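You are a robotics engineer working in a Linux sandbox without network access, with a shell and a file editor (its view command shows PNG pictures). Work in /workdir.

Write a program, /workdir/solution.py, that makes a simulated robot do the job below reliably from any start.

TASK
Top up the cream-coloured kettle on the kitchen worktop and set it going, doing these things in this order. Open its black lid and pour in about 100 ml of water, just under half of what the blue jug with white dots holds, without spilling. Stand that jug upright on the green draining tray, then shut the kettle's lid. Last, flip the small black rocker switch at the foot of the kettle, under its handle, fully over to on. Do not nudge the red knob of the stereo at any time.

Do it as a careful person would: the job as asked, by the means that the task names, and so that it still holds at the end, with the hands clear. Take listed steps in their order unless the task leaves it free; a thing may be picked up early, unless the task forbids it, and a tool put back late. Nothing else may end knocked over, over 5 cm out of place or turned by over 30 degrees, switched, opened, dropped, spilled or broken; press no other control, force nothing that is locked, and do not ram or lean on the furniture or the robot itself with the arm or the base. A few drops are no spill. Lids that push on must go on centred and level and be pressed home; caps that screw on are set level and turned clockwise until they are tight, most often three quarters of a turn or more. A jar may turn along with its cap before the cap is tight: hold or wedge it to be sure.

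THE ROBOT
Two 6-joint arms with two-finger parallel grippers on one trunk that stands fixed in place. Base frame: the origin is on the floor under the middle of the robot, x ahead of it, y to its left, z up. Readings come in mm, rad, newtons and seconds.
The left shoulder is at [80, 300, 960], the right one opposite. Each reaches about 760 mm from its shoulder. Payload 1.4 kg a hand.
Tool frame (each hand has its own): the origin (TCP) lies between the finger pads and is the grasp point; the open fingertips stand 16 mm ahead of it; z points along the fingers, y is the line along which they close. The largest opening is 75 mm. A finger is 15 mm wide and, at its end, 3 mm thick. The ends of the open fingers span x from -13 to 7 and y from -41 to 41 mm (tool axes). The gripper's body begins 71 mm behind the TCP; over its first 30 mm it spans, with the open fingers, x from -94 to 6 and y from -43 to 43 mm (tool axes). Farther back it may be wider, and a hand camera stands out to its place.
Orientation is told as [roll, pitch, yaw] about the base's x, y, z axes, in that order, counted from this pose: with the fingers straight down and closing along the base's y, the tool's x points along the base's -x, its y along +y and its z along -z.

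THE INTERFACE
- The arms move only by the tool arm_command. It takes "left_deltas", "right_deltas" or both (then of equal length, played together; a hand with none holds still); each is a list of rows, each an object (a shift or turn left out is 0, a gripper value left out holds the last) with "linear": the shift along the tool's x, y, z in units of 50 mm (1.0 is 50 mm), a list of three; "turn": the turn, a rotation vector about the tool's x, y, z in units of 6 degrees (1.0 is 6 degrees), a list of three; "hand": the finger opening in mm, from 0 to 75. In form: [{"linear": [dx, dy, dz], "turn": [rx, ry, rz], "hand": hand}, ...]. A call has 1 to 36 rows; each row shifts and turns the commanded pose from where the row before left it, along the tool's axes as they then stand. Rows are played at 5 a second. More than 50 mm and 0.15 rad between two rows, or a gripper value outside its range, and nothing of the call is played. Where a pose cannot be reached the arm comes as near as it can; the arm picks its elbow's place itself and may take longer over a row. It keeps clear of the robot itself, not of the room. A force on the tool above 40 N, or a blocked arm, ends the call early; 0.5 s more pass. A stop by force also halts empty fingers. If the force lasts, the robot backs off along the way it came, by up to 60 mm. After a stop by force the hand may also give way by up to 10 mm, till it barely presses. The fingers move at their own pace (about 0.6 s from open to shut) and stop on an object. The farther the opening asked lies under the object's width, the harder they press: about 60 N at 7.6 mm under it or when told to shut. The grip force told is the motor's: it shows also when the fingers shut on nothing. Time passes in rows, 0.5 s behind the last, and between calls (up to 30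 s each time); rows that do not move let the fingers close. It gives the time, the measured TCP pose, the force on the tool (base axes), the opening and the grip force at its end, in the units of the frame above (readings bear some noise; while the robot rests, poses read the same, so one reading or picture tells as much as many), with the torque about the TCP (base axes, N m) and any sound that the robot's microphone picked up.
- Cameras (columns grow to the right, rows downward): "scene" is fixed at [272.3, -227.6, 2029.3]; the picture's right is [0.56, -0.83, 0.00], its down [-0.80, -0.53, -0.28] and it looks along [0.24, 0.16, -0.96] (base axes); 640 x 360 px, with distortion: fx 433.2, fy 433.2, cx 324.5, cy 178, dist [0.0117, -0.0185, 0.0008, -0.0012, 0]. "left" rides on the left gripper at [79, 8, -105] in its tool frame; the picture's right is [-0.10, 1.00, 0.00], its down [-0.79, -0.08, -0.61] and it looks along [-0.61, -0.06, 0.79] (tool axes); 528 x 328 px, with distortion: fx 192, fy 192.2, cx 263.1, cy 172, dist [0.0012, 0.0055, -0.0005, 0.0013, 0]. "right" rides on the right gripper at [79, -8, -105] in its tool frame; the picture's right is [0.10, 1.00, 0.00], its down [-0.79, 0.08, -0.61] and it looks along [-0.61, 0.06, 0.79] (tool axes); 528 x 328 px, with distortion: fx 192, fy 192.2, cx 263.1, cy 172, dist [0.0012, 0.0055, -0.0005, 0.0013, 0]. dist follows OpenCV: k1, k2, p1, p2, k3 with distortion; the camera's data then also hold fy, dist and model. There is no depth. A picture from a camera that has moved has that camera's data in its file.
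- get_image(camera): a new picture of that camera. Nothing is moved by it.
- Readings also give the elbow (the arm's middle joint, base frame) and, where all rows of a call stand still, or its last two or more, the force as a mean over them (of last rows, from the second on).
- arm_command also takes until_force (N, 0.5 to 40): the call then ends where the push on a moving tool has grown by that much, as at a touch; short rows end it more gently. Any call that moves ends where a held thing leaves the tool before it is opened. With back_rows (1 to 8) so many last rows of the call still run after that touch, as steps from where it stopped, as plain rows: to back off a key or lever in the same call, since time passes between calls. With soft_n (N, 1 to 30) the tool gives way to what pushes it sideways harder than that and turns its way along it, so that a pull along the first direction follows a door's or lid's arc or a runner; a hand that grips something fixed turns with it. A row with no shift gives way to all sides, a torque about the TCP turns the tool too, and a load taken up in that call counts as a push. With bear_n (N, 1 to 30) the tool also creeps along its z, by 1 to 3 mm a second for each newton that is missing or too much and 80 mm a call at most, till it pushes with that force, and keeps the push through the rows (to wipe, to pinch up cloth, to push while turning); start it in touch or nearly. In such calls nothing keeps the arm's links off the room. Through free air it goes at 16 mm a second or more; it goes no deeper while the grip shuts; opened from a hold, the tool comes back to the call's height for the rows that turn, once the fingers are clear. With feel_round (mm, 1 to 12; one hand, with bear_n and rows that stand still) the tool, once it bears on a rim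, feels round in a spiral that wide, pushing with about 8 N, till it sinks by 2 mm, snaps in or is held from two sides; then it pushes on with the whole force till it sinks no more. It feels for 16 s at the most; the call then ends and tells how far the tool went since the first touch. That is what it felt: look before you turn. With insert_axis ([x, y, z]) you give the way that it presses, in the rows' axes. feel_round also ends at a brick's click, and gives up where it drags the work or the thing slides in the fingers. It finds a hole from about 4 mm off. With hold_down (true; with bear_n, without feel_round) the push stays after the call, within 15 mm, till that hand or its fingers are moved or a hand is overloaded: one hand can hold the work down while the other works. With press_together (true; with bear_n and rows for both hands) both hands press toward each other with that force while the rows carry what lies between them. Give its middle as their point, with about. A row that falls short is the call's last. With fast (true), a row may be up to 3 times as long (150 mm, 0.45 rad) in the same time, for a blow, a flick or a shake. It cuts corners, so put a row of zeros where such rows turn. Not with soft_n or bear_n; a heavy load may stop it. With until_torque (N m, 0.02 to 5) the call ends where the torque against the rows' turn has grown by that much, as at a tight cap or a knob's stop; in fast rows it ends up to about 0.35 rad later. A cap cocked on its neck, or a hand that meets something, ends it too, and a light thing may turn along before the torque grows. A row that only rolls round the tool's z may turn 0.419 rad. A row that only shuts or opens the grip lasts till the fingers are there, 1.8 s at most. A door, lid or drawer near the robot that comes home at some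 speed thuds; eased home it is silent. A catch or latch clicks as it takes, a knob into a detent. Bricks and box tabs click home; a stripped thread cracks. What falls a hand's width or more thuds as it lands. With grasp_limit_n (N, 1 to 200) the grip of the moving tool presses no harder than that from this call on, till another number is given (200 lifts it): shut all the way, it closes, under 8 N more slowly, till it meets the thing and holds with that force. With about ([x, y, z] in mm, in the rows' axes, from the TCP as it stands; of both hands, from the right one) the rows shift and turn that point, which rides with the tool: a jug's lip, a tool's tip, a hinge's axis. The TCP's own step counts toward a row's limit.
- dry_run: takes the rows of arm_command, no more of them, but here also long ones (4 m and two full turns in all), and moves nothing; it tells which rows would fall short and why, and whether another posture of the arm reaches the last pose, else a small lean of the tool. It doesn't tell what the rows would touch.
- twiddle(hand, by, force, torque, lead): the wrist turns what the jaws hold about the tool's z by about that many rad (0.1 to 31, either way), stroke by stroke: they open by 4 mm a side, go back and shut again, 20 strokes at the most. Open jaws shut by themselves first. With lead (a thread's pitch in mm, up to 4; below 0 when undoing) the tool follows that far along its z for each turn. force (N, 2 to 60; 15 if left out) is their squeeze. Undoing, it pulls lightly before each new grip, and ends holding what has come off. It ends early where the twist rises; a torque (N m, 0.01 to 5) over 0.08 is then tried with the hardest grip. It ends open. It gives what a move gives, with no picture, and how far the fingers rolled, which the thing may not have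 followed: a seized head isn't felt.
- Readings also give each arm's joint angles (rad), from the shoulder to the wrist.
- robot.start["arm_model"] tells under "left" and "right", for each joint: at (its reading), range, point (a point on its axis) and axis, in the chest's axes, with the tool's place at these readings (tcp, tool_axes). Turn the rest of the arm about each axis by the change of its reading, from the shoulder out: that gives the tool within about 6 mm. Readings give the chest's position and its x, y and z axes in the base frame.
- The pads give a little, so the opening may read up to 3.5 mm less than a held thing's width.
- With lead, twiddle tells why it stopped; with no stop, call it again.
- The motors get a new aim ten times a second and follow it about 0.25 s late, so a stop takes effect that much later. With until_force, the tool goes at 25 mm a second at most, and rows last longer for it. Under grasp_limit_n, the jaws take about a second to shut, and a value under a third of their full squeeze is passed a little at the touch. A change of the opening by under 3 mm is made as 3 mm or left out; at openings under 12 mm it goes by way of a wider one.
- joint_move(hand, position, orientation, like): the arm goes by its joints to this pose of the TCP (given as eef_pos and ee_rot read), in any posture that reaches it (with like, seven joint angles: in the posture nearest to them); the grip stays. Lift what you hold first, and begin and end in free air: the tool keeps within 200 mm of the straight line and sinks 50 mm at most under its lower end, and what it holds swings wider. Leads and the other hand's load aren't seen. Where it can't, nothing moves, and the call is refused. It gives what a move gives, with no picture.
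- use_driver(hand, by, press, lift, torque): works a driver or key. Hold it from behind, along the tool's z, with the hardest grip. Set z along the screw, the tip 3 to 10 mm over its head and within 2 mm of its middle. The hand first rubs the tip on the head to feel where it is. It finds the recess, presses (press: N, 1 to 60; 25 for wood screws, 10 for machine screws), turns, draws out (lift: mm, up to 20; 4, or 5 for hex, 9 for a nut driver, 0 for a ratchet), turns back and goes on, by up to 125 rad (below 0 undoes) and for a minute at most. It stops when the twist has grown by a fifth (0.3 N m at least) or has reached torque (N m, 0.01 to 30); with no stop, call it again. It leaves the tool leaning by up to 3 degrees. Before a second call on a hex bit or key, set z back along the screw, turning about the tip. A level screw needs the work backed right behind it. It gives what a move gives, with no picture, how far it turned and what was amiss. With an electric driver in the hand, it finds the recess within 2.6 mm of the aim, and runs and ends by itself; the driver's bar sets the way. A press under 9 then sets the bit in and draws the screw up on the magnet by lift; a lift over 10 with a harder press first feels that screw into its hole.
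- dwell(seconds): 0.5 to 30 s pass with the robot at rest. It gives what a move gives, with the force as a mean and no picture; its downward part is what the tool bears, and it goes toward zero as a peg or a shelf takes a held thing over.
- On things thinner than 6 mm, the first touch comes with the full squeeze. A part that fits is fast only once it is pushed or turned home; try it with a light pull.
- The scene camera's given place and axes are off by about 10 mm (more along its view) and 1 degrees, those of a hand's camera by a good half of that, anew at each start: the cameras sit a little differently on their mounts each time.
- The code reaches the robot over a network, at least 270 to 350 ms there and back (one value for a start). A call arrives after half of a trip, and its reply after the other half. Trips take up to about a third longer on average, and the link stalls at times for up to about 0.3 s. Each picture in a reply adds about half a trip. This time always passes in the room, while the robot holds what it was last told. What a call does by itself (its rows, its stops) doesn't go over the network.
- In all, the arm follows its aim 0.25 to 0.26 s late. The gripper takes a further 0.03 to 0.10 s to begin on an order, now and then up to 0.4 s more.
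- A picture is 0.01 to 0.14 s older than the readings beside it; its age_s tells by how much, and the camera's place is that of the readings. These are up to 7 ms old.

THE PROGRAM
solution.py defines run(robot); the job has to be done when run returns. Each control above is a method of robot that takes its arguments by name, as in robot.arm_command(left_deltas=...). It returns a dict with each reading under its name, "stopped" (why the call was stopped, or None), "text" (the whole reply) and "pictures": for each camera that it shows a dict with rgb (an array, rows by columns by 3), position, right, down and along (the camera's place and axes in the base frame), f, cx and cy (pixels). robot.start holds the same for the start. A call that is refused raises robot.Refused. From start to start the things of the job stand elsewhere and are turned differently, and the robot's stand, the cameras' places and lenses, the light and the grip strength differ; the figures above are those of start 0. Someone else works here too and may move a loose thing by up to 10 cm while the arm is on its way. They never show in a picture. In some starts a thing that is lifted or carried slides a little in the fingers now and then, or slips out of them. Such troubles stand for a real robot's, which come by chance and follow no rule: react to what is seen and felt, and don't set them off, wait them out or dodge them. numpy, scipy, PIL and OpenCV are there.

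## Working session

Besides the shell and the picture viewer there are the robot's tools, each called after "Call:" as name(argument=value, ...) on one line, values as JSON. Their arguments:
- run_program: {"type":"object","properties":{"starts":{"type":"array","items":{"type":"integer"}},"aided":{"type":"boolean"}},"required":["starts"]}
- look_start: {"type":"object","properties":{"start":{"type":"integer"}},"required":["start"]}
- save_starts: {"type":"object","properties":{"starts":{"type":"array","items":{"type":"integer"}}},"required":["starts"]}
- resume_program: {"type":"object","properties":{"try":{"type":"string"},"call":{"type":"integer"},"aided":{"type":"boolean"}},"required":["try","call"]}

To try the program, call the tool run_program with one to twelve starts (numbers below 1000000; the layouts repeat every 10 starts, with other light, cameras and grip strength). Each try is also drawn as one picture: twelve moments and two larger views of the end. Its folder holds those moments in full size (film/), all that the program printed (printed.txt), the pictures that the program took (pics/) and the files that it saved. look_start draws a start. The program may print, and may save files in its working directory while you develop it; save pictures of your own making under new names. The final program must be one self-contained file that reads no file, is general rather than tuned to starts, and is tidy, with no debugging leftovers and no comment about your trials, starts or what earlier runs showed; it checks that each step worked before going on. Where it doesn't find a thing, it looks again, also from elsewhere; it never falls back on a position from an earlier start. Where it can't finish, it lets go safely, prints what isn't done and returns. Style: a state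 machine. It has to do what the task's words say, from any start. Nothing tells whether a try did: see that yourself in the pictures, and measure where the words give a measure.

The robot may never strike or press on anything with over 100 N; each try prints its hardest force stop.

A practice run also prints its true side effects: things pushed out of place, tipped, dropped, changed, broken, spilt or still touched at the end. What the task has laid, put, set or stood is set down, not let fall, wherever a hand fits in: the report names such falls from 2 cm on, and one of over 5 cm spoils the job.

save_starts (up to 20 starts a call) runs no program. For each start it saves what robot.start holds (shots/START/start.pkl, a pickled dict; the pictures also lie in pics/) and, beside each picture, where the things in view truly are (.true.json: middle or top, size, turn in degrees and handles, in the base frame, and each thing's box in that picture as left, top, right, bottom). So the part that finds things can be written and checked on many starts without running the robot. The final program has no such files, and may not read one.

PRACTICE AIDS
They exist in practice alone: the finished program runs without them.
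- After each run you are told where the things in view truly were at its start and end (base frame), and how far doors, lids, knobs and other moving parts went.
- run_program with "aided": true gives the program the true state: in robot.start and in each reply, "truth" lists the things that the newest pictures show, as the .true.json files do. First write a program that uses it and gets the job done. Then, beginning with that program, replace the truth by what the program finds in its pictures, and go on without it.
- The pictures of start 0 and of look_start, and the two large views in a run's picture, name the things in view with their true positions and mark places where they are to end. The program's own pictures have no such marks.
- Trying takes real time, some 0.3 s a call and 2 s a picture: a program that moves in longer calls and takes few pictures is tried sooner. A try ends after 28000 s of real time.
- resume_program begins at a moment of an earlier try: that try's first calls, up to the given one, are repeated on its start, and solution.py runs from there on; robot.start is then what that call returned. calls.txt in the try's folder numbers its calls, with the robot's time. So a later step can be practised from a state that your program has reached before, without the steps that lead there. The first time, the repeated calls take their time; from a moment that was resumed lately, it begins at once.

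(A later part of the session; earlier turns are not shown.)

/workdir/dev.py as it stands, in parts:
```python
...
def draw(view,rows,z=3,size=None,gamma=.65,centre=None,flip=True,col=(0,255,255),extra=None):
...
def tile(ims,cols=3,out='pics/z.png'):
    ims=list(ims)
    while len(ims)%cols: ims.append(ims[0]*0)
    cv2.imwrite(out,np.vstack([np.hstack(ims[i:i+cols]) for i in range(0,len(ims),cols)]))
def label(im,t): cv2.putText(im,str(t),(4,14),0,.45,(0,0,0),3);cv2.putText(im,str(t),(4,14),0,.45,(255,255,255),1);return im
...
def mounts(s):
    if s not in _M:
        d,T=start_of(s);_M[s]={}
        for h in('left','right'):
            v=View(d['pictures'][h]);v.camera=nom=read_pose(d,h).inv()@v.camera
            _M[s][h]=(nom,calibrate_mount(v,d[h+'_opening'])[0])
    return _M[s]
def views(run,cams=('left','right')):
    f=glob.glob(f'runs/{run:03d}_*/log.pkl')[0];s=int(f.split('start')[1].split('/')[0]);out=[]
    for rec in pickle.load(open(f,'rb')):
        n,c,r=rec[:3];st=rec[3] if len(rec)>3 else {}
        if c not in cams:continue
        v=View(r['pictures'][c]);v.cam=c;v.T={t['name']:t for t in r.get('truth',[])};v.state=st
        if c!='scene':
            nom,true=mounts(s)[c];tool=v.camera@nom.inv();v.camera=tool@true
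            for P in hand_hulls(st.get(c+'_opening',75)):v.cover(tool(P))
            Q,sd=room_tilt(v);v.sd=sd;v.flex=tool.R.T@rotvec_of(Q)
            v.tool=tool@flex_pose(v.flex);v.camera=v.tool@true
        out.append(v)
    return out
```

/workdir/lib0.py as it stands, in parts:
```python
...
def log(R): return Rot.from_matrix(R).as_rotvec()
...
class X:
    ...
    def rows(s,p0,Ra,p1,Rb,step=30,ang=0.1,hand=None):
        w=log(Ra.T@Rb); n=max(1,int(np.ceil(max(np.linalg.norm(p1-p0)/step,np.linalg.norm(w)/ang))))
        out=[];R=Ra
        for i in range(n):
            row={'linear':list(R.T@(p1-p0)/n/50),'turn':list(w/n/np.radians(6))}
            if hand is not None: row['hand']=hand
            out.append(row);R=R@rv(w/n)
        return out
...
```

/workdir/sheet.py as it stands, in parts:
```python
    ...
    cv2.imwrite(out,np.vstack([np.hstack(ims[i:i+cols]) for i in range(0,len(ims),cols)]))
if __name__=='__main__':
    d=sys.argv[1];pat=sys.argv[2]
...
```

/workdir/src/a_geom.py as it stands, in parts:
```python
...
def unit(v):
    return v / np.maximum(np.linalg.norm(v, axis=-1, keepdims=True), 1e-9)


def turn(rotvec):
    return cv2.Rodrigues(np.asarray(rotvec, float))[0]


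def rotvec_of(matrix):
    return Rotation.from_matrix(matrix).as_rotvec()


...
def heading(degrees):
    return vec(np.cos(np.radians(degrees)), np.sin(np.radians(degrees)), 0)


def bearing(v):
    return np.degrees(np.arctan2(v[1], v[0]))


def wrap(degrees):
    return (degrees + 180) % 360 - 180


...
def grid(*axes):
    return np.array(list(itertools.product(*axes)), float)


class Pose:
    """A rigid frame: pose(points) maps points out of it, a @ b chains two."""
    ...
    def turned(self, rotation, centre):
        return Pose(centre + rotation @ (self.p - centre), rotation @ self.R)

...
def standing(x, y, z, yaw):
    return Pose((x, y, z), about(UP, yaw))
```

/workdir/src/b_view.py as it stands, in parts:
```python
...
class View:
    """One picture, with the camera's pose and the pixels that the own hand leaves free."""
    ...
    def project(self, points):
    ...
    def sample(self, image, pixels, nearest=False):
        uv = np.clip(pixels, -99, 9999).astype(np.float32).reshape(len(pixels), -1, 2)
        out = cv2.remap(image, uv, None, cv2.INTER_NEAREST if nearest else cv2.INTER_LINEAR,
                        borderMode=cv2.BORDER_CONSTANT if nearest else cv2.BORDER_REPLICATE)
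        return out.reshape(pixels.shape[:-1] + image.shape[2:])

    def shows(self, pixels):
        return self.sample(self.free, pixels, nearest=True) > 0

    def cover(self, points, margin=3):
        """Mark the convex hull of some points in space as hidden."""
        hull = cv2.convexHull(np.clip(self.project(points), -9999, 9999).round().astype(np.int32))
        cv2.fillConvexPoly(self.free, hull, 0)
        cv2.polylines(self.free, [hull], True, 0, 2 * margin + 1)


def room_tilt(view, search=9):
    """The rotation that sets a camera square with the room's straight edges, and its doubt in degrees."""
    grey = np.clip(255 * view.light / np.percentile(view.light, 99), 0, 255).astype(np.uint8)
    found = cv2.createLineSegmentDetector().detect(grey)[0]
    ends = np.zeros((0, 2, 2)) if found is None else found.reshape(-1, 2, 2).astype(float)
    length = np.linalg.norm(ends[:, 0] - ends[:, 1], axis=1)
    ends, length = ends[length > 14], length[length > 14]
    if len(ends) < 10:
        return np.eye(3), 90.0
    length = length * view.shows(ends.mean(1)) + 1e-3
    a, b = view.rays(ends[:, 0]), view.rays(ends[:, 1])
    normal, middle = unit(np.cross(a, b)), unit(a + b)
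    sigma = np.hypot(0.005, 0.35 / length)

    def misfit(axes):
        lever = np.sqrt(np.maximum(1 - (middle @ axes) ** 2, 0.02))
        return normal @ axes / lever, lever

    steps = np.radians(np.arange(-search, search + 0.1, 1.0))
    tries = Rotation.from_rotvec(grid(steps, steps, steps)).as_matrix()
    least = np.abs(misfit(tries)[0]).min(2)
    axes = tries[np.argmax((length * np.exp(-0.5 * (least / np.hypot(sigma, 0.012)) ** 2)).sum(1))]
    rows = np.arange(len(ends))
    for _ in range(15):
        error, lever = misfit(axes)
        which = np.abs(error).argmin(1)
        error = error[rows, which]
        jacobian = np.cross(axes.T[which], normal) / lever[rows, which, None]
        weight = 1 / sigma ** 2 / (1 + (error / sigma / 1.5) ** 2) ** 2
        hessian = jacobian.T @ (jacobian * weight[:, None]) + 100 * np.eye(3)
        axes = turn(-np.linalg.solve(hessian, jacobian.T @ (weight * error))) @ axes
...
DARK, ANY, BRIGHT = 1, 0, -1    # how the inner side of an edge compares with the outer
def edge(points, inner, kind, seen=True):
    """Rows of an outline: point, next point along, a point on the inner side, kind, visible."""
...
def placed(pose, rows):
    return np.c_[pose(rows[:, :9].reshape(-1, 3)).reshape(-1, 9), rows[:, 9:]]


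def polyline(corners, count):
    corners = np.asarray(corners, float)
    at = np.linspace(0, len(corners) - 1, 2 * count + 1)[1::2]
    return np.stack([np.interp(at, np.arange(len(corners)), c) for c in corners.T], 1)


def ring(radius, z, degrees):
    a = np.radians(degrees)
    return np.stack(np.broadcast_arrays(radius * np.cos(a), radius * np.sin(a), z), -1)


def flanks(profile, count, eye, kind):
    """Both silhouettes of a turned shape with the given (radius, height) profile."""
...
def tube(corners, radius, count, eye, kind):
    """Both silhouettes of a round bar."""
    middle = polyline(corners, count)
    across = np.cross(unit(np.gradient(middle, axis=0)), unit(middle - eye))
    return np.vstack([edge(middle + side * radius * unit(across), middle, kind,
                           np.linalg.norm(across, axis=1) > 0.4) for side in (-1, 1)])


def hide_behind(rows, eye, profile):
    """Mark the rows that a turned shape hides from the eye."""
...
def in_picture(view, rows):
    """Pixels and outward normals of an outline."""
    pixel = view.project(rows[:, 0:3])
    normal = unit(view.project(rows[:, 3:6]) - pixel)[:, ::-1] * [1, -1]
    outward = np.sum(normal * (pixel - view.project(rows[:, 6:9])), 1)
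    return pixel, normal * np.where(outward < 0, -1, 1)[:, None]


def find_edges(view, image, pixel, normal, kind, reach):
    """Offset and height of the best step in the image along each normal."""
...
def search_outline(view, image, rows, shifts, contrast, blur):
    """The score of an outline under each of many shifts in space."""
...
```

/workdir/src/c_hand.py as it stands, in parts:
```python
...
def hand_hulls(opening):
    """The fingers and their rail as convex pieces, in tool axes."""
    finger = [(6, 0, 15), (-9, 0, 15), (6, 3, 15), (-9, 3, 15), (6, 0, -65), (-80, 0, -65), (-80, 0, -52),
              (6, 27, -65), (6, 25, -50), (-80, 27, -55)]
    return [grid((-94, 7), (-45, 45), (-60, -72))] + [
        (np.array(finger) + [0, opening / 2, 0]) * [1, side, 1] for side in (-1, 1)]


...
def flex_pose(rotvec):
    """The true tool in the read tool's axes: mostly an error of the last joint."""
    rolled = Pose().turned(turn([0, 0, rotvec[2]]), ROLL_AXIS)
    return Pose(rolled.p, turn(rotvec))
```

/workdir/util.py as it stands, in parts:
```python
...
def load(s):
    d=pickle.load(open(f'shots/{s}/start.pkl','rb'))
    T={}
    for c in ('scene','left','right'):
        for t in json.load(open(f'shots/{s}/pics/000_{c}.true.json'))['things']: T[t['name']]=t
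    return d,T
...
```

View /workdir/pics/s1.png

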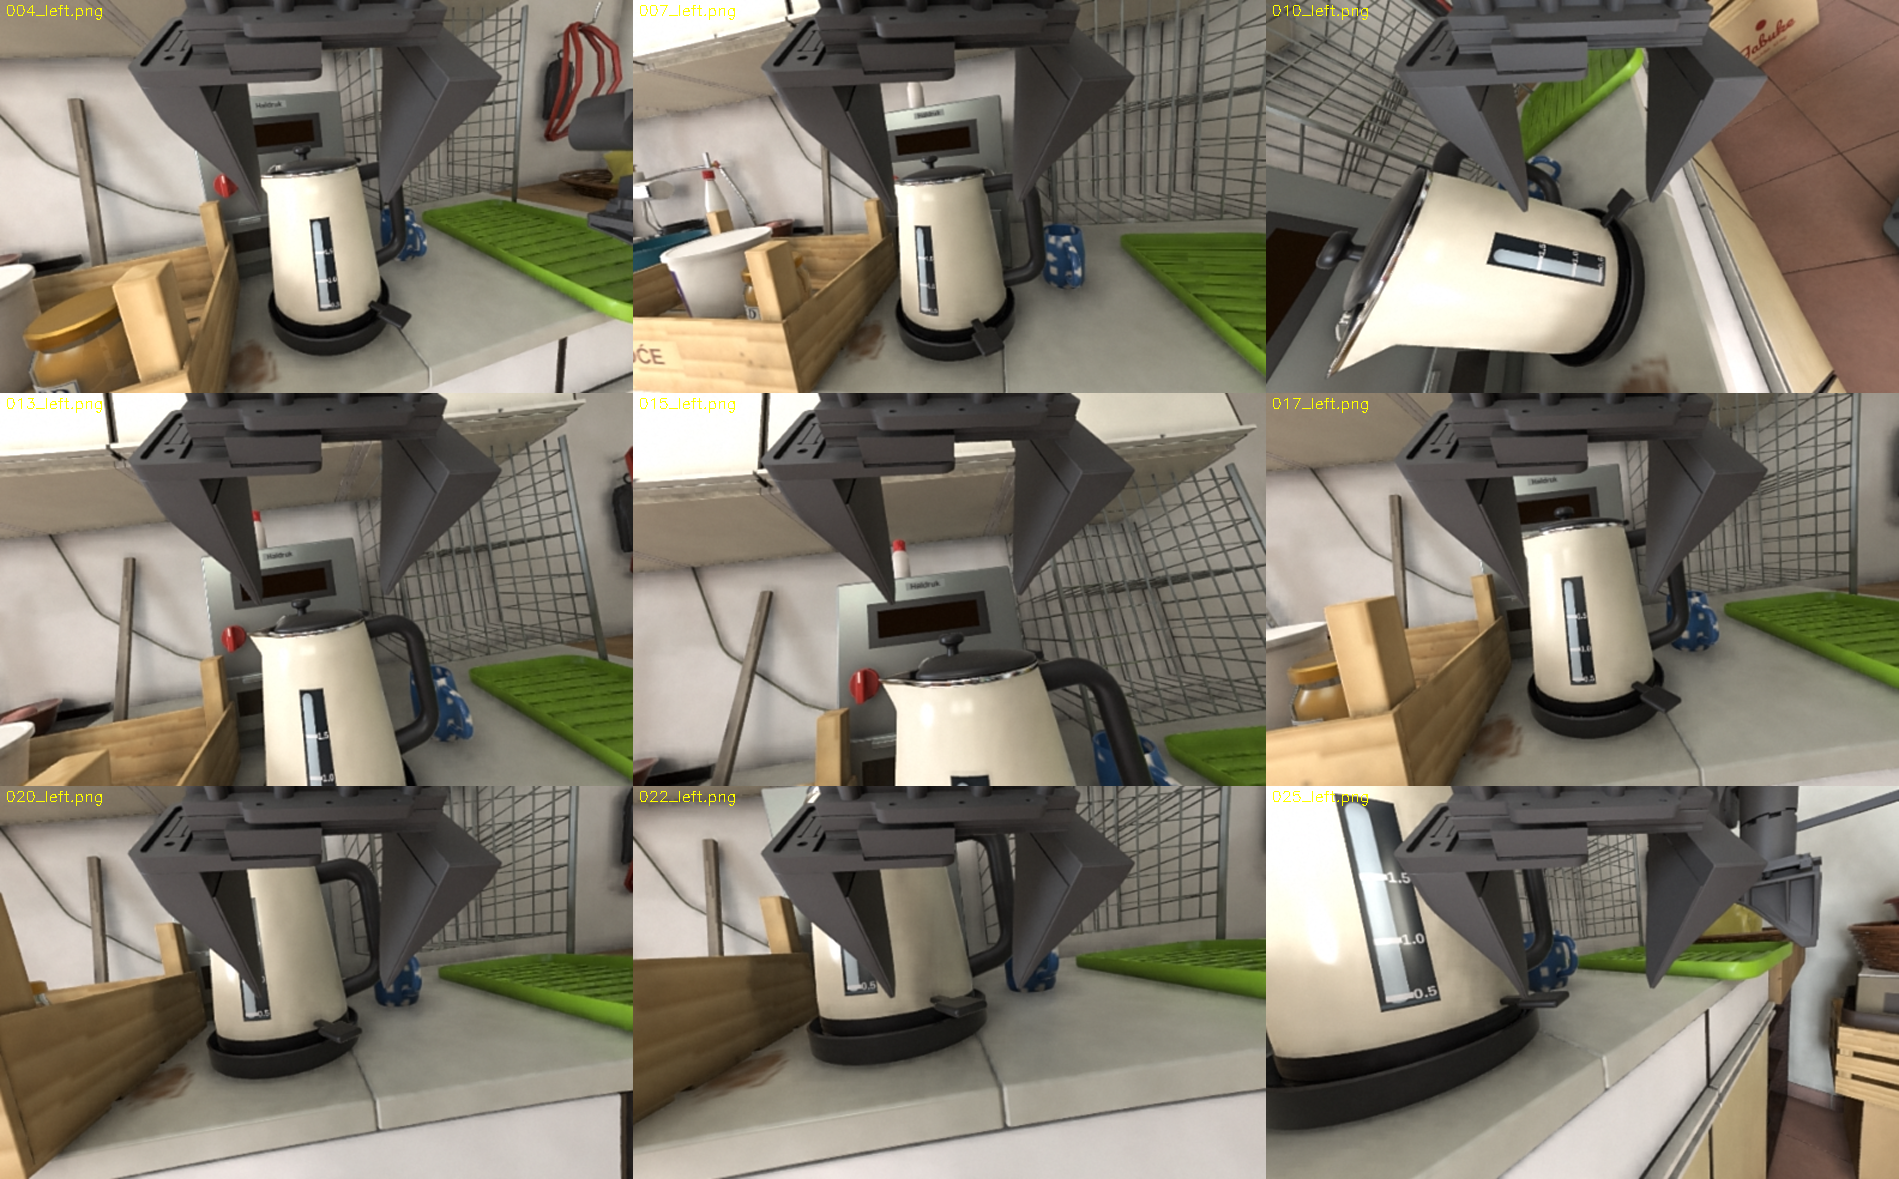

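View /workdir/pics/s2.png

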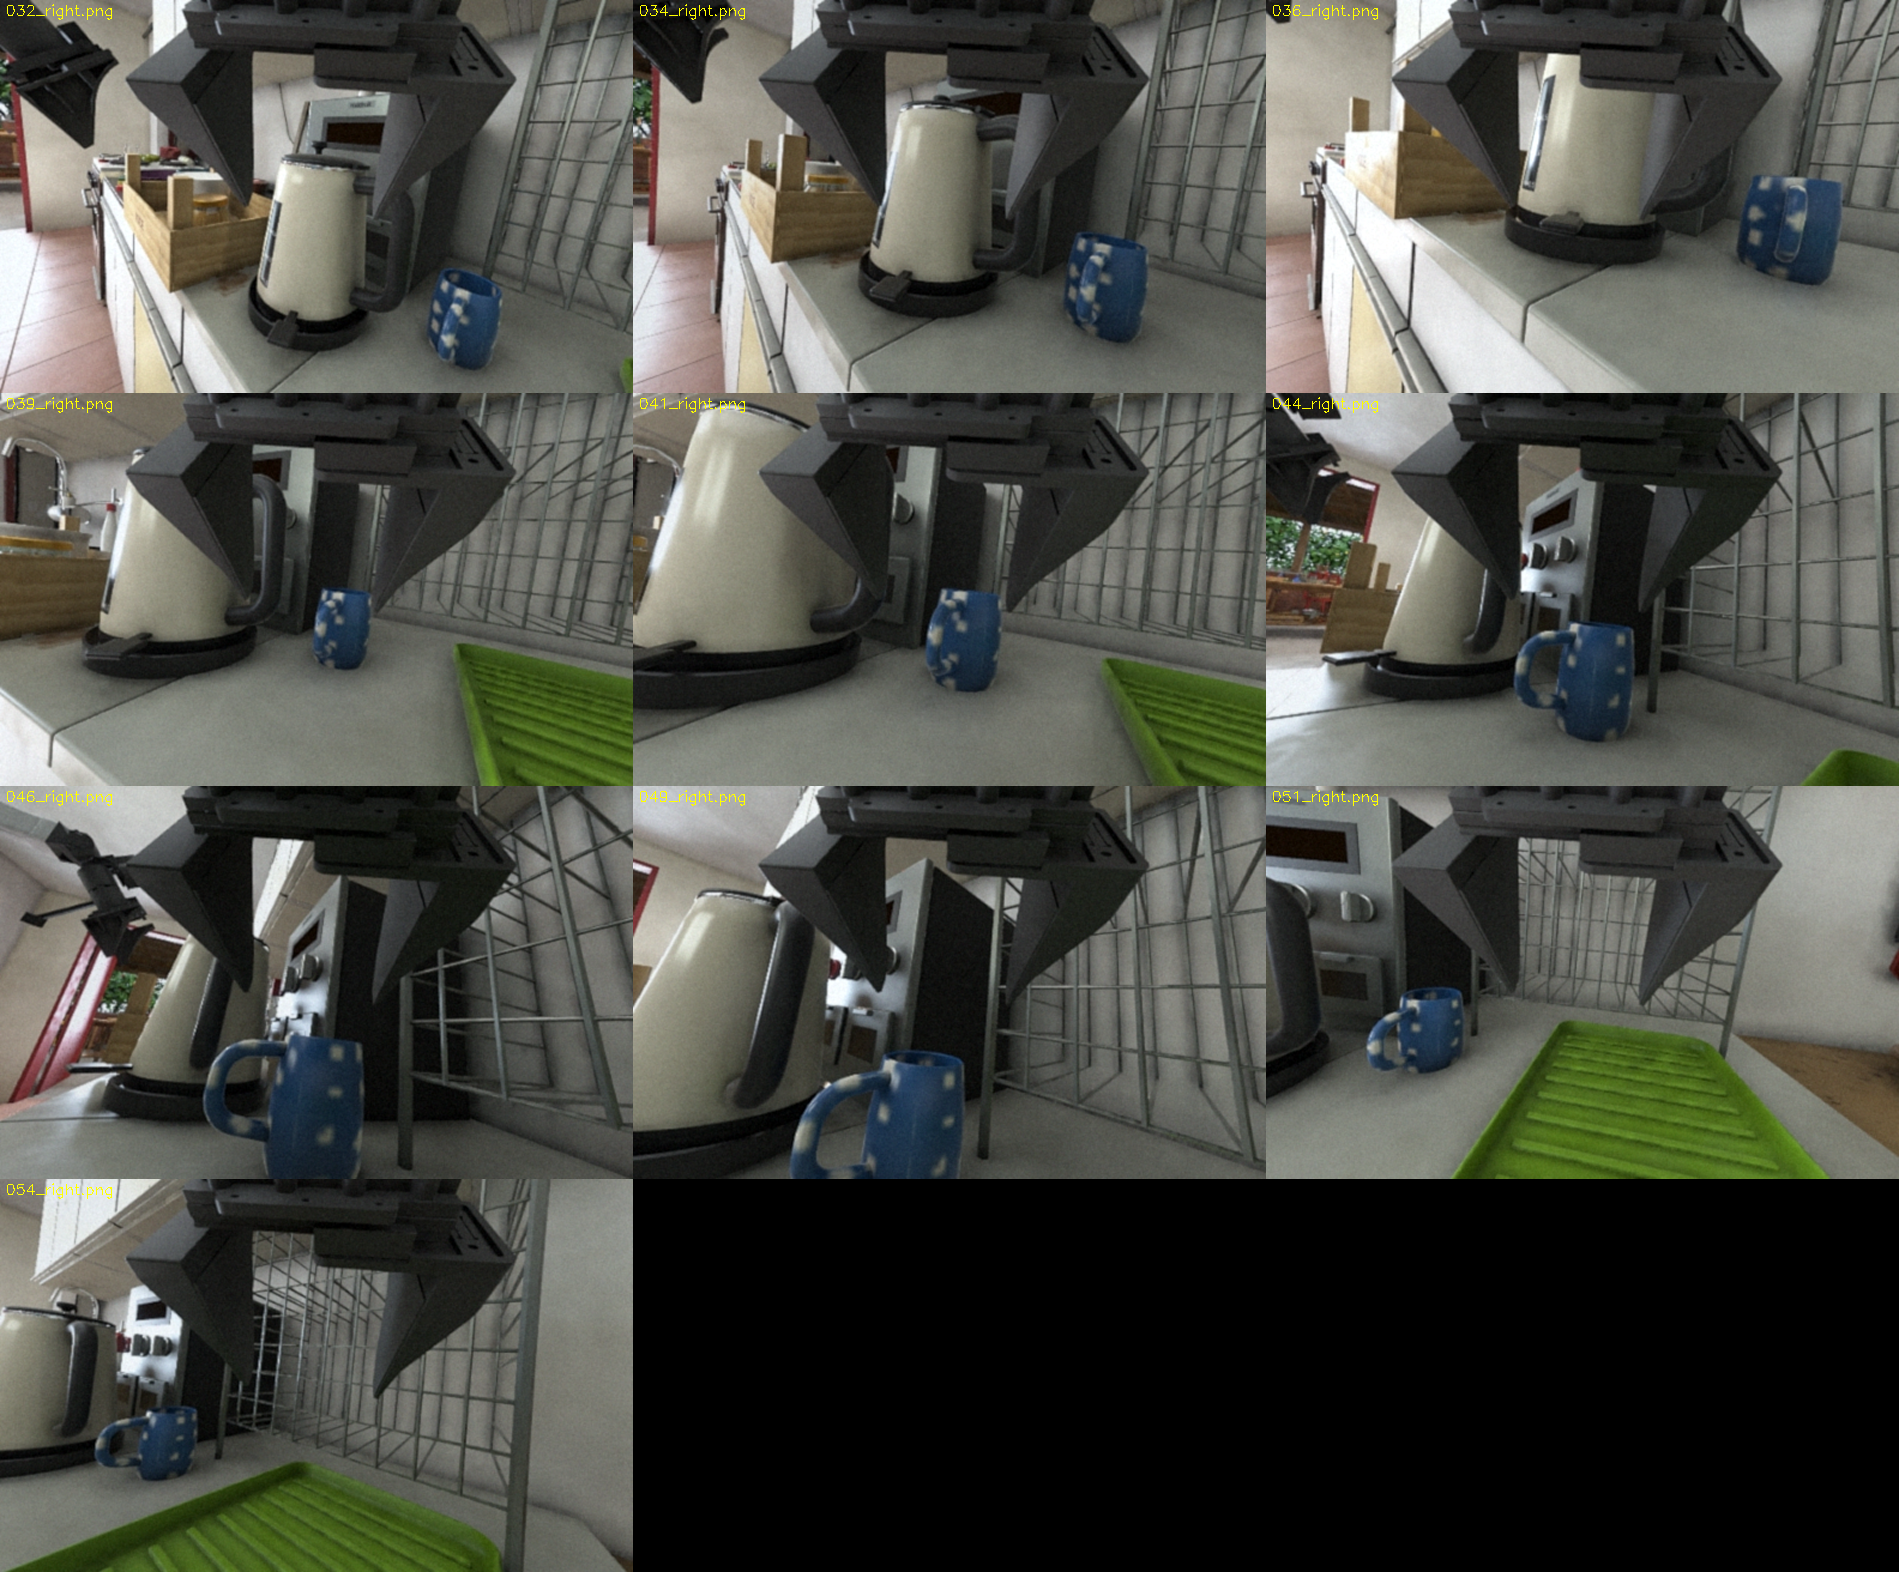

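```bash
cd /workdir; python3 - <<'E'
import re
s=open('src/b_view.py').read()
s=s.replace('''def room_tilt(view, search=9):
    """The rotation that sets a camera square with the room's straight edges, and its doubt in degrees."""''','''def room_tilt(view, tool_axes, spread):
    """The rotation that sets a camera square with the room's straight edges, and its doubt in degrees.

    spread tells how far, in degrees about each tool axis, the camera may be off.
    """''')
s=s.replace('''    steps = np.radians(np.arange(-search, search + 0.1, 1.0))
    tries = Rotation.from_rotvec(grid(steps, steps, steps)).as_matrix()
    least = np.abs(misfit(tries)[0]).min(2)
    axes = tries[np.argmax((length * np.exp(-0.5 * (least / np.hypot(sigma, 0.012)) ** 2)).sum(1))]
''','''    errors = grid(*(np.arange(-np.ceil(2.5 * s), 2.5 * s + 1) for s in spread))
    tries = Rotation.from_rotvec(np.radians(errors) @ tool_axes.T).as_matrix()
    least = np.abs(misfit(tries)[0]).min(2)
    support = (length * np.exp(-0.5 * (least / np.hypot(sigma, 0.012)) ** 2)).sum(1)
    axes = tries[np.argmax(np.log(support + 1) - 0.04 * ((errors / spread) ** 2).sum(1))]
''')
open('src/b_view.py','w').write(s)
s=open('dev.py').read()
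i=s.index('def views')
s=s[:i]+'''def views(run,cams=('left','right')):
    out=[]
    for f in sorted(glob.glob(f'runs/{run:03d}_*/log.pkl')):
      s=int(f.split('start')[1].split('/')[0]);run_flex={}
      for rec in pickle.load(open(f,'rb')):
        n,c,r=rec[:3];st=rec[3] if len(rec)>3 else {}
        if c not in cams:continue
        v=View(r['pictures'][c]);v.cam=c;v.T={t['name']:t for t in r.get('truth',[])};v.state=st;v.s=s;v.run=run;v.name=n
        if c!='scene':
            nom,true=mounts(s)[c];tool=v.camera@nom.inv();v.read=tool;v.camera=tool@true
            for P in hand_hulls(st.get(c+'_opening',75)):v.cover(tool(P))
            f0=run_flex.get(c);g=tool@flex_pose(np.zeros(3) if f0 is None else f0);v.camera=g@true
            Q,sd=room_tilt(v,g.R,vec(2,2,4) if f0 is None else vec(1.5,1.5,1.5));v.sd=sd;v.flex=rotvec_of(tool.R.T@Q@g.R)
            run_flex[c]=v.flex if f0 is None else .7*f0+.3*v.flex
            v.tool=tool@flex_pose(v.flex);v.camera=v.tool@true
        out.append(v)
    return out
'''
open('dev.py','w').write(s)
E
cat > t3.py <<'E'
from dev import *
import time
t=time.time()
V=views(8)+views(4)+views(5)+views(6)+views(7)
print(time.time()-t,len(V))
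pickle.dump(V,open('/tmp/V.pkl','wb'))
for i,v in enumerate(V): print(i,v.run,v.s,v.cam[0],v.tool.p.round(),np.degrees(v.flex).round(1),round(v.sd,2),end=' | ' if i%2==0 else '\n')
E
python3 t3.py
```

```text
4.5725250244140625 79
0 8 3 l [ 427.  103. 1054.] [-2.5  0.3  1.5] 0.26 | 1 8 3 l [ 420.   13. 1056.] [-2.9 -1.7  1.4] 0.25
2 8 3 l [462.  71. 978.] [-1.2  2.4  2.2] 0.17 | 3 8 3 l [ 461.   69. 1091.] [-2.2 -0.1  2.5] 0.26
4 8 3 l [ 519.   81. 1107.] [-1.6  0.1  2. ] 0.33 | 5 8 3 l [ 442.   71. 1001.] [-2.8 -0.7  1.7] 0.29
6 8 3 l [458.  24. 930.] [-2.9 -0.6  1.9] 0.31 | 7 8 3 l [493.  16. 897.] [-3.4 -0.1  2. ] 0.32
8 8 3 l [472.   9. 895.] [-2.   1.4  1.3] 0.2 | 9 8 3 r [ 460.  -53. 1042.] [ 0.6  1.4 -1.4] 0.16
10 8 3 r [491. -59. 969.] [ 0.4  1.4 -1.5] 0.15 | 11 8 3 r [493.  -8. 900.] [ 0.6  1.6 -1.5] 0.15
12 8 3 r [ 528. -140.  946.] [ 0.4  1.4 -1.7] 0.18 | 13 8 3 r [ 584. -132.  932.] [ 0.8  1.  -1.7] 0.27
14 8 3 r [ 617. -180.  954.] [ 0.3  1.  -0.9] 0.15 | 15 8 3 r [ 655. -178.  957.] [ 0.1  1.  -0.4] 0.17
16 8 3 r [ 657. -162.  983.] [ 0.5  1.2 -0.8] 0.14 | 17 8 3 r [ 557. -311.  994.] [-0.9  1.4 -3.1] 0.28
18 8 3 r [ 625. -408. 1004.] [-0.2  1.  -0.5] 0.17 | 19 8 9 l [ 431.  202. 1055.] [-0.4 -0.8  0.8] 0.28
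20 8 9 l [ 420.  113. 1056.] [-0.  -1.2  0.2] 0.29 | 21 8 9 l [460. 170. 978.] [-1.5  0.4  0.6] 0.23
22 8 9 l [ 460.  169. 1091.] [-0.1 -1.   0.9] 0.34 | 23 8 9 l [ 518.  181. 1103.] [-0.4 -1.1  0.6] 0.31
24 8 9 l [ 444.  173. 1000.] [-0.8 -1.3  0.4] 0.34 | 25 8 9 l [461. 121. 933.] [-0.  -1.2  0.5] 0.43
26 8 9 l [490. 113. 895.] [ 0.2 -1.3  0.7] 0.33 | 27 8 9 l [471. 109. 896.] [-0.7 -0.9  1.4] 0.22
28 8 9 r [ 461.   49. 1044.] [-0.3  0.5  1.1] 0.17 | 29 8 9 r [488.  43. 965.] [-0.7  0.6  0.9] 0.15
30 8 9 r [491.  91. 902.] [-0.4  0.6  0.9] 0.15 | 31 8 9 r [527. -35. 948.] [-0.8  0.5  1. ] 0.18
32 8 9 r [580. -29. 934.] [-0.8  0.6  1.1] 0.22 | 33 8 9 r [613. -79. 954.] [-0.8  0.3  0.8] 0.23
34 8 9 r [654. -80. 957.] [-0.5  0.1  1.2] 0.19 | 35 8 9 r [657. -61. 982.] [-0.7  0.5  1. ] 0.15
36 8 9 r [ 559. -207.  996.] [-1.   0.3  1. ] 0.21 | 37 8 9 r [ 622. -310. 1004.] [-0.8 -0.1  1.4] 0.16
38 4 0 r [ 477. -153. 1002.] [ 1.5  3.1 -2.2] 0.15 | 39 4 0 r [ 619.  -92. 1003.] [ 1.4  3.2 -2.4] 0.19
40 4 0 r [569. -83. 902.] [ 0.9  3.7 -2.7] 0.24 | 41 4 0 r [589. -73. 906.] [ 1.8  2.7 -3.1] 0.37
42 4 0 r [ 659. -167.  974.] [-3.4  6.3  4. ] 0.22 | 43 4 0 r [ 652. -160.  922.] [-1.9  4.3  2.1] 0.38
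44 4 0 r [ 555. -268. 1024.] [ 1.6  2.7 -2.8] 0.16 | 45 4 0 l [ 417.  216. 1116.] [ 1.   0.5 -6.8] 0.28
46 4 0 l [ 536.  147. 1108.] [ 0.8  1.1 -6.6] 0.34 | 47 4 0 l [ 637.  125. 1187.] [ 1.2  1.  -6.3] 0.22
48 4 0 l [ 543.  137. 1068.] [ 0.6  1.  -6.2] 0.28 | 49 4 0 l [450.  57. 901.] [ 0.5  1.2 -6.1] 0.29
50 5 0 l [ 555.  138. 1102.] [ 1.1  1.1 -6.3] 0.26 | 51 5 0 l [ 610.  128. 1071.] [ 1.3  1.1 -6.2] 0.3
52 5 0 l [ 613.  129. 1073.] [ 1.2  1.1 -6.1] 0.32 | 53 5 0 l [ 612.  115. 1096.] [ 1.2  0.7 -6.3] 0.26
54 5 0 l [ 611.   90. 1119.] [ 1.4 -0.2 -5.8] 0.27 | 55 5 0 l [ 612.   64. 1127.] [ 1.1 -0.7 -5.7] 0.29
56 5 0 l [ 611.   43. 1126.] [ 1.  -0.7 -5.6] 0.44 | 57 5 0 l [ 546.   17. 1114.] [ 0.4 -0.7 -5.6] 0.44
58 5 0 l [ 478.  198. 1170.] [ 0.8 -0.5 -6.4] 0.31 | 59 6 0 r [532. -65. 927.] [ 2.9  1.5 -3.6] 0.23
60 6 0 r [589. -63. 889.] [ 2.   1.8 -3.9] 0.26 | 61 6 0 l [468.  59. 934.] [ 1.1  0.6 -7. ] 0.24
62 6 0 r [635. -63. 887.] [ 1.9  2.  -3.7] 0.3 | 63 6 0 l [468.  59. 934.] [ 0.9  0.7 -6.7] 0.22
64 6 0 r [636. -62. 888.] [ 1.5  2.4 -3.8] 0.33 | 65 6 0 l [468.  59. 933.] [ 1.   0.7 -6.9] 0.22
66 6 0 r [633. -64. 893.] [ 2.6  1.8 -3.8] 0.33 | 67 6 0 l [468.  59. 933.] [ 1.1  0.4 -6.8] 0.27
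68 6 0 r [ 445. -114.  890.] [ 1.1  3.2 -1.5] 0.12 | 69 6 0 l [516.   2. 996.] [-0.9  1.1 -6.3] 0.14
70 6 0 l [537. -14. 983.] [-1.1  1.2 -6.4] 0.15 | 71 6 0 l [511.  -1. 965.] [-0.9  1.1 -6.3] 0.12
72 7 5 l [ 379.  160. 1101.] [0.  1.9 0. ] 0.19 | 73 7 5 l [ 380.  100. 1131.] [-0.4  1.9  0. ] 0.22
74 7 5 l [ 379.  160. 1100.] [0.1 1.8 0. ] 0.23 | 75 7 5 l [ 379.  160. 1100.] [ 0.2  1.9 -0.1] 0.23
76 7 5 l [ 379.  160. 1100.] [-0.3  1.4 -0.2] 0.26 | 77 7 5 l [ 379.  161. 1100.] [-0.1  1.8 -0. ] 0.22
78 7 5 l [ 379.  161. 1100.] [0.3 1.9 0.1] 0.21 | 
```

```bash
cd /workdir; python3 - <<'E'
s=open('src/b_view.py').read()
s=s.replace('''    length = length * view.shows(ends.mean(1)) + 1e-3
''','''    on_tray = view.sample(cv2.dilate(view.green, np.ones((5, 5))), ends.mean(1)) > 0.3
    length = length * view.shows(ends.mean(1)) * ~on_tray + 1e-3
''')
open('src/b_view.py','w').write(s)
E
python3 t3.py | grep -E "^(16|42|44) "
cat > bundle.py <<'E'
from dev import *
def bundle(V,img,outline,s0,ssig,N0,nsig,contrast,reaches=(6,4,3,2,2,2),verbose=True):
    # outline(view,n,s)
    s0=np.array(s0,float);ssig=np.array(ssig,float);nsig=np.array(nsig,float);S=np.zeros(len(s0));M=[np.zeros(len(nsig)) for v in V]
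    for reach in reaches:
        data=[];s=s0+ssig*S
        for v,n0,m in zip(V,N0,M):
            n=n0+nsig*m;rows=outline(v,n,s);px,nr=in_picture(v,rows)
            vis=(rows[:,10]>0)&v.shows(px);off,h=find_edges(v,img(v),px,nr,rows[:,9],reach)
            tr=vis*np.clip(h/contrast-.3,0,1)
            f=lambda n,s:np.sum((v.project(outline(v,n,s)[:,:3])-px)*nr,1)/.01
            Jn=np.stack([f(n+.01*d,s) for d in np.diag(nsig)],1);Js=np.stack([f(n,s+.01*d) for d in np.diag(ssig)],1)
            data.append((off,tr,Jn,Js,vis))
        dS=np.zeros(len(s0));dM=[m*0 for m in M]
        for it in range(6):
            H=np.eye(len(s0));g=-S.copy();keep=[]
            for (off,tr,Jn,Js,vis),m,dm in zip(data,M,dM):
                e=off-Jn@dm-Js@dS;w=2*tr/(1+(e/(.35*reach+.2))**2)**2
                A=Jn.T@(Jn*w[:,None])+np.eye(len(m));B=Jn.T@(Js*w[:,None]);b=Jn.T@(w*off)-m
                Ai=np.linalg.inv(A);H+=Js.T@(Js*w[:,None])-B.T@Ai@B;g+=Js.T@(w*off)-B.T@Ai@b;keep.append((Ai,B,b))
            dS=np.linalg.solve(H,g);dM=[Ai@(b-B@dS) for Ai,B,b in keep]
        S+=dS;M=[m+d for m,d in zip(M,dM)]
    Q=[np.sum(tr*(np.abs(off-Jn@dm-Js@dS)<1.2))/max(vis.sum(),12) for (off,tr,Jn,Js,vis),dm in zip(data,dM)]
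    return s0+ssig*S,ssig*np.sqrt(np.diag(np.linalg.inv(H))),[n0+nsig*m for n0,m in zip(N0,M)],Q
E
cat > fitk.py <<'E'
from bundle import *
P0=dict(r0=(77,3),z0=(33,3),r1=(60,3),z1=(205,3),rm=(68.5,3),rb=(89.5,.1),zb=(23,2),rb2=(88,2),
 h0=(190,5),h1x=(108,8),h1z=(190,5),h2x=(124,5),h2z=(165,1),h3x=(130,5),h3z=(80,1),h4x=(112,8),h4z=(52,5),h5=(48,5),hr=(10,2),
 gw=(14,4),g0=(48,8),g1=(155,8),go=(1,2),sx0=(62,4),sz0=(175,10),sx1=(80,8),sz1=(205,5),
 w0=(92,5),w1=(128,5),ww=(12,4),wt=(42,2),wb=(36,2),kx=(-13,.3),kr=(12,2),kz=(238,.3),kh=(5,2))
names=list(P0);s0=vec(*[v[0] for v in P0.values()]);ss=vec(*[v[1] for v in P0.values()])
class D(dict): __getattr__=dict.__getitem__
def kettle(eye,s):
    p=D(zip(names,s))
    prof=[(p.r0,p.z0),(p.rm,(p.z0+p.z1)/2),(p.r1,p.z1)];R=lambda z:np.interp(z,*np.array(prof).T[::-1])
    b=bearing(eye);out=[]
    out.append(flanks([(R(z),z) for z in (p.z0+3,110,p.z1-38)],14,eye,ANY))
    a=b+np.linspace(-65,65,22)
    P=ring(p.r0,p.z0,a);out.append(edge(P,P+[0,0,5],BRIGHT,np.abs(wrap(a+60))>14))
    P=ring(p.r1,p.z1,a);out.append(edge(P,P-[0,0,5],BRIGHT,np.abs(wrap(a-180))>45))
    P=ring(p.rb,0,b+np.linspace(-65,65,14));out.append(edge(P,P+[0,0,5],DARK))
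    out.append(flanks([(p.rb,2),(p.rb2,p.zb-3)],3,eye,DARK))
    h=[(75,p.h0),(p.h1x,p.h1z),(p.h2x,p.h2z),(p.h3x,p.h3z),(p.h4x,p.h4z),(85,p.h5)]
    out.append(hide_behind(tube([(x,0,z) for x,z in h],p.hr,20,eye,DARK),eye,prof))
    c=lambda x,z:(x,-np.sqrt(R(z)**2-x*x)-p.go,z);see=abs(wrap(b+90))<55
    for A,B,n in((c(-p.gw,p.g0),c(-p.gw,p.g1),8),(c(p.gw,p.g0),c(p.gw,p.g1),8),(c(-p.gw,p.g0),c(p.gw,p.g0),4),(c(-p.gw,p.g1),c(p.gw,p.g1),4)):
        out.append(edge(polyline([A,B],n),c(0,100),DARK,see))
    out.append(edge(polyline([(-p.sx0,0,p.sz0),(-p.sx1,0,p.sz1)],5),(0,0,200),ANY,abs(wrap(b+90))<25))
    W=standing(0,0,0,-60);e=W.inv()(eye);rows=[]
    for y in(-p.ww,p.ww):
        z=p.wb if y*(e[1]-y)>0 else p.wt
        rows.append(edge(polyline([(p.w0,y,z),(p.w1,y,z)],6),((p.w0+p.w1)/2,0,(p.wt+p.wb)/2),DARK))
    z=p.wb if e[0]>p.w1 else p.wt
    rows.append(edge(polyline([(p.w1,-p.ww,z),(p.w1,p.ww,z)],6),((p.w0+p.w1)/2,0,(p.wt+p.wb)/2),DARK))
    out.append(placed(W,np.vstack(rows)))
    K=vec(p.kx,0,p.kz);d=unit(K-eye);u=unit(np.cross(d,UP));w=np.cross(u,d);t=np.radians(np.linspace(-30,210,10))
    hh=np.hypot(p.kh*np.sqrt(1-d[2]**2),p.kr*d[2])
    out.append(edge(K+np.outer(p.kr*np.cos(t),u)+np.outer(hh*np.sin(t),w),K,DARK,np.linalg.norm(K-eye)<260))
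    return np.vstack(out)
def o(v,n,s):
    P=Pose().turned(turn(np.radians(n[4:])),v.camera.p)@standing(*n[:4]);return placed(P,kettle(P.inv()(v.camera.p),s))
if __name__=='__main__':
    V=pickle.load(open('/tmp/V.pkl','rb'));idx=[*range(0,14),*range(19,33),45,46,48,49,50,59,61,72,73];V=[V[i] for i in idx]
    N0=[]
    for v in V:
        k=v.T['kettle'];c=np.array(k['centre'])-31.3*heading(k['yaw']);n0=vec(c[0],c[1],830,k['yaw'],0,0,0)
        st=np.arange(-21,22,3.);sh=grid(st,st,st);sc=search_outline(v,v.light,o(v,n0,s0),sh,.15,2.)-.01*(sh**2).sum(1)
        v.n0=n0.copy();n0[:3]+=sh[sc.argmax()];N0.append(n0)
    s,sd,N,Q=bundle(V,lambda v:v.light,o,s0,ss,N0,[8,8,8,.5,.3,.3,.3],.08,(8,6,4,3,2,2,2))
    print(' '.join(f'{n}={a:.1f}({b:.1f})' for n,a,b in zip(names,s,sd)))
    for i,v,n,q in zip(idx,V,N,Q): print(i,v.cam[0],(n-v.n0).round(1),round(q,2))
    pickle.dump((s,N),open('/tmp/K.pkl','wb'))
    tile([label(draw(V[i],o(V[i],N[i],s),z=2,size=(260,260)),idx[i]) for i in (0,2,4,7,9,13)],3)
E
time python3 fitk.py
```

```text
16 8 3 r [ 657. -162.  983.] [ 0.5  1.2 -0.8] 0.14 | 17 8 3 r [ 557. -309.  994.] [ 0.5  1.4 -1.1] 0.22
42 4 0 r [ 659. -167.  974.] [-3.4  6.3  4. ] 0.22 | 43 4 0 r [ 652. -160.  922.] [-1.9  4.3  2.1] 0.38
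44 4 0 r [ 555. -268. 1024.] [ 1.6  2.7 -2.8] 0.16 | 45 4 0 l [ 417.  216. 1116.] [ 1.   0.6 -6.8] 0.28
r0=79.4(0.1) z0=30.9(0.1) r1=59.8(0.2) z1=210.1(0.4) rm=70.5(0.1) rb=89.4(0.1) zb=23.0(2.0) rb2=88.6(0.3) h0=192.1(0.4) h1x=114.1(0.6) h1z=193.2(0.5) h2x=121.8(0.3) h2z=165.4(0.9) h3x=126.4(0.3) h3z=78.8(0.7) h4x=113.0(0.7) h4z=61.1(0.4) h5=52.3(0.3) hr=10.5(0.1) gw=13.8(0.2) g0=48.7(0.2) g1=158.0(0.3) go=-0.2(0.2) sx0=61.9(3.1) sz0=175.2(6.2) sx1=77.2(2.4) sz1=205.5(4.8) w0=92.0(5.0) w1=125.6(0.3) ww=8.6(0.2) wt=40.0(0.3) wb=35.3(0.2) kx=-13.1(0.3) kr=12.0(0.5) kz=238.0(0.3) kh=5.8(0.8)
0 l [ 2.2 -1.9  5.5 -0.1 -0.3  0.1 -0. ] 0.81
1 l [-0.1  1.2  3.   0.1  0.   0.   0.1] 0.83
2 l [ 2.9 -0.1  1.6  0.   0.  -0.   0. ] 0.76
3 l [ 2.   2.9  6.5 -0.   0.   0.1 -0. ] 0.85
4 l [ 2.5  4.   7.2 -0.4 -0.  -0.1 -0.1] 0.71
5 l [ 2.3 -1.7  5.  -0.1 -0.1 -0.  -0. ] 0.83
6 l [ 1.2 -1.6  4.5  0.   0.2  0.1 -0. ] 0.77
7 l [ 3.   1.4  5.2 -0.   0.6  0.5 -0. ] 0.79
8 l [ 1.3 -1.1  7.5 -0.3  0.  -0.1 -0.1] 0.73
9 r [0.1 4.  7.2 0.  0.1 0.2 0. ] 0.73
10 r [ 1.9  1.9  7.3  0.  -0.2  0.   0. ] 0.62
11 r [-3.3 -1.5  8.8 -0.   0.1  0.   0. ] 0.44
12 r [11.1  5.8  2.7  0.2 -0.1 -0.3  0.1] 0.4
13 r [ 4.  -1.   6.1 -0.1 -0.1 -0.2 -0. ] 0.76
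19 l [ 3.  -0.9 -1.3  0.1 -0.3  0.2  0. ] 0.78
20 l [ 3.6  3.3 -2.  -0.2  0.  -0.1 -0.1] 0.8
21 l [ 3.8  3.5 -5.1  0.1 -0.1 -0.1  0. ] 0.75
22 l [ 4.4  3.1 -0.8  0.  -0.2  0.2  0. ] 0.83
23 l [ 5.1  3.4 -1.1 -0.   0.  -0.  -0. ] 0.71
24 l [ 4.3  1.4 -2.1  0.3 -0.  -0.   0.1] 0.79
25 l [ 4.2  1.4 -2.7 -0.2 -0.1 -0.  -0.1] 0.73
26 l [ 5.6  4.  -2.4 -0.3 -0.2  0.  -0.1] 0.77
27 l [ 3.1  2.1 -2.2 -0.4  0.1 -0.2 -0.1] 0.71
28 r [ 1.3  2.5  5.2 -0.2 -0.   0.1 -0.1] 0.72
29 r [ 2.9  1.8  4.9 -0.1 -0.   0.1 -0. ] 0.65
30 r [ 0.4  4.   6.4 -0.2 -0.1  0.  -0.1] 0.65
31 r [ 3.3  0.7  5.8 -0.3  0.   0.3 -0.1] 0.63
32 r [4.1 0.7 4.8 0.  0.1 0.1 0. ] 0.7
45 l [ 3.8 -3.8  4.5  0.  -0.2  0.1  0. ] 0.85
46 l [ 2.3 -5.   5.5 -0.2  0.1 -0.1 -0.1] 0.7
48 l [ 1.1 -4.   5.9  0.1 -0.1 -0.   0. ] 0.6
49 l [ 1.8 -6.9  5.3 -0.1  0.1 -0.  -0. ] 0.74
50 l [ 2.6 -5.1  5.8 -0.   0.   0.1 -0. ] 0.55
59 r [ 2.4  4.  12.3  0.2 -0.2 -0.4  0. ] 0.51
61 l [ 1.1 -8.5  4.5 -0.4  0.   0.2 -0.1] 0.69
72 l [ 3.7 -7.6  3.4 -0.3  0.2 -0.  -0.1] 0.74
73 l [-5.7 -0.9 10.9 -0.  -0.  -0.   0. ] 0.73
real	0m22.410s
user	0m22.234s
sys	0m0.576s
```

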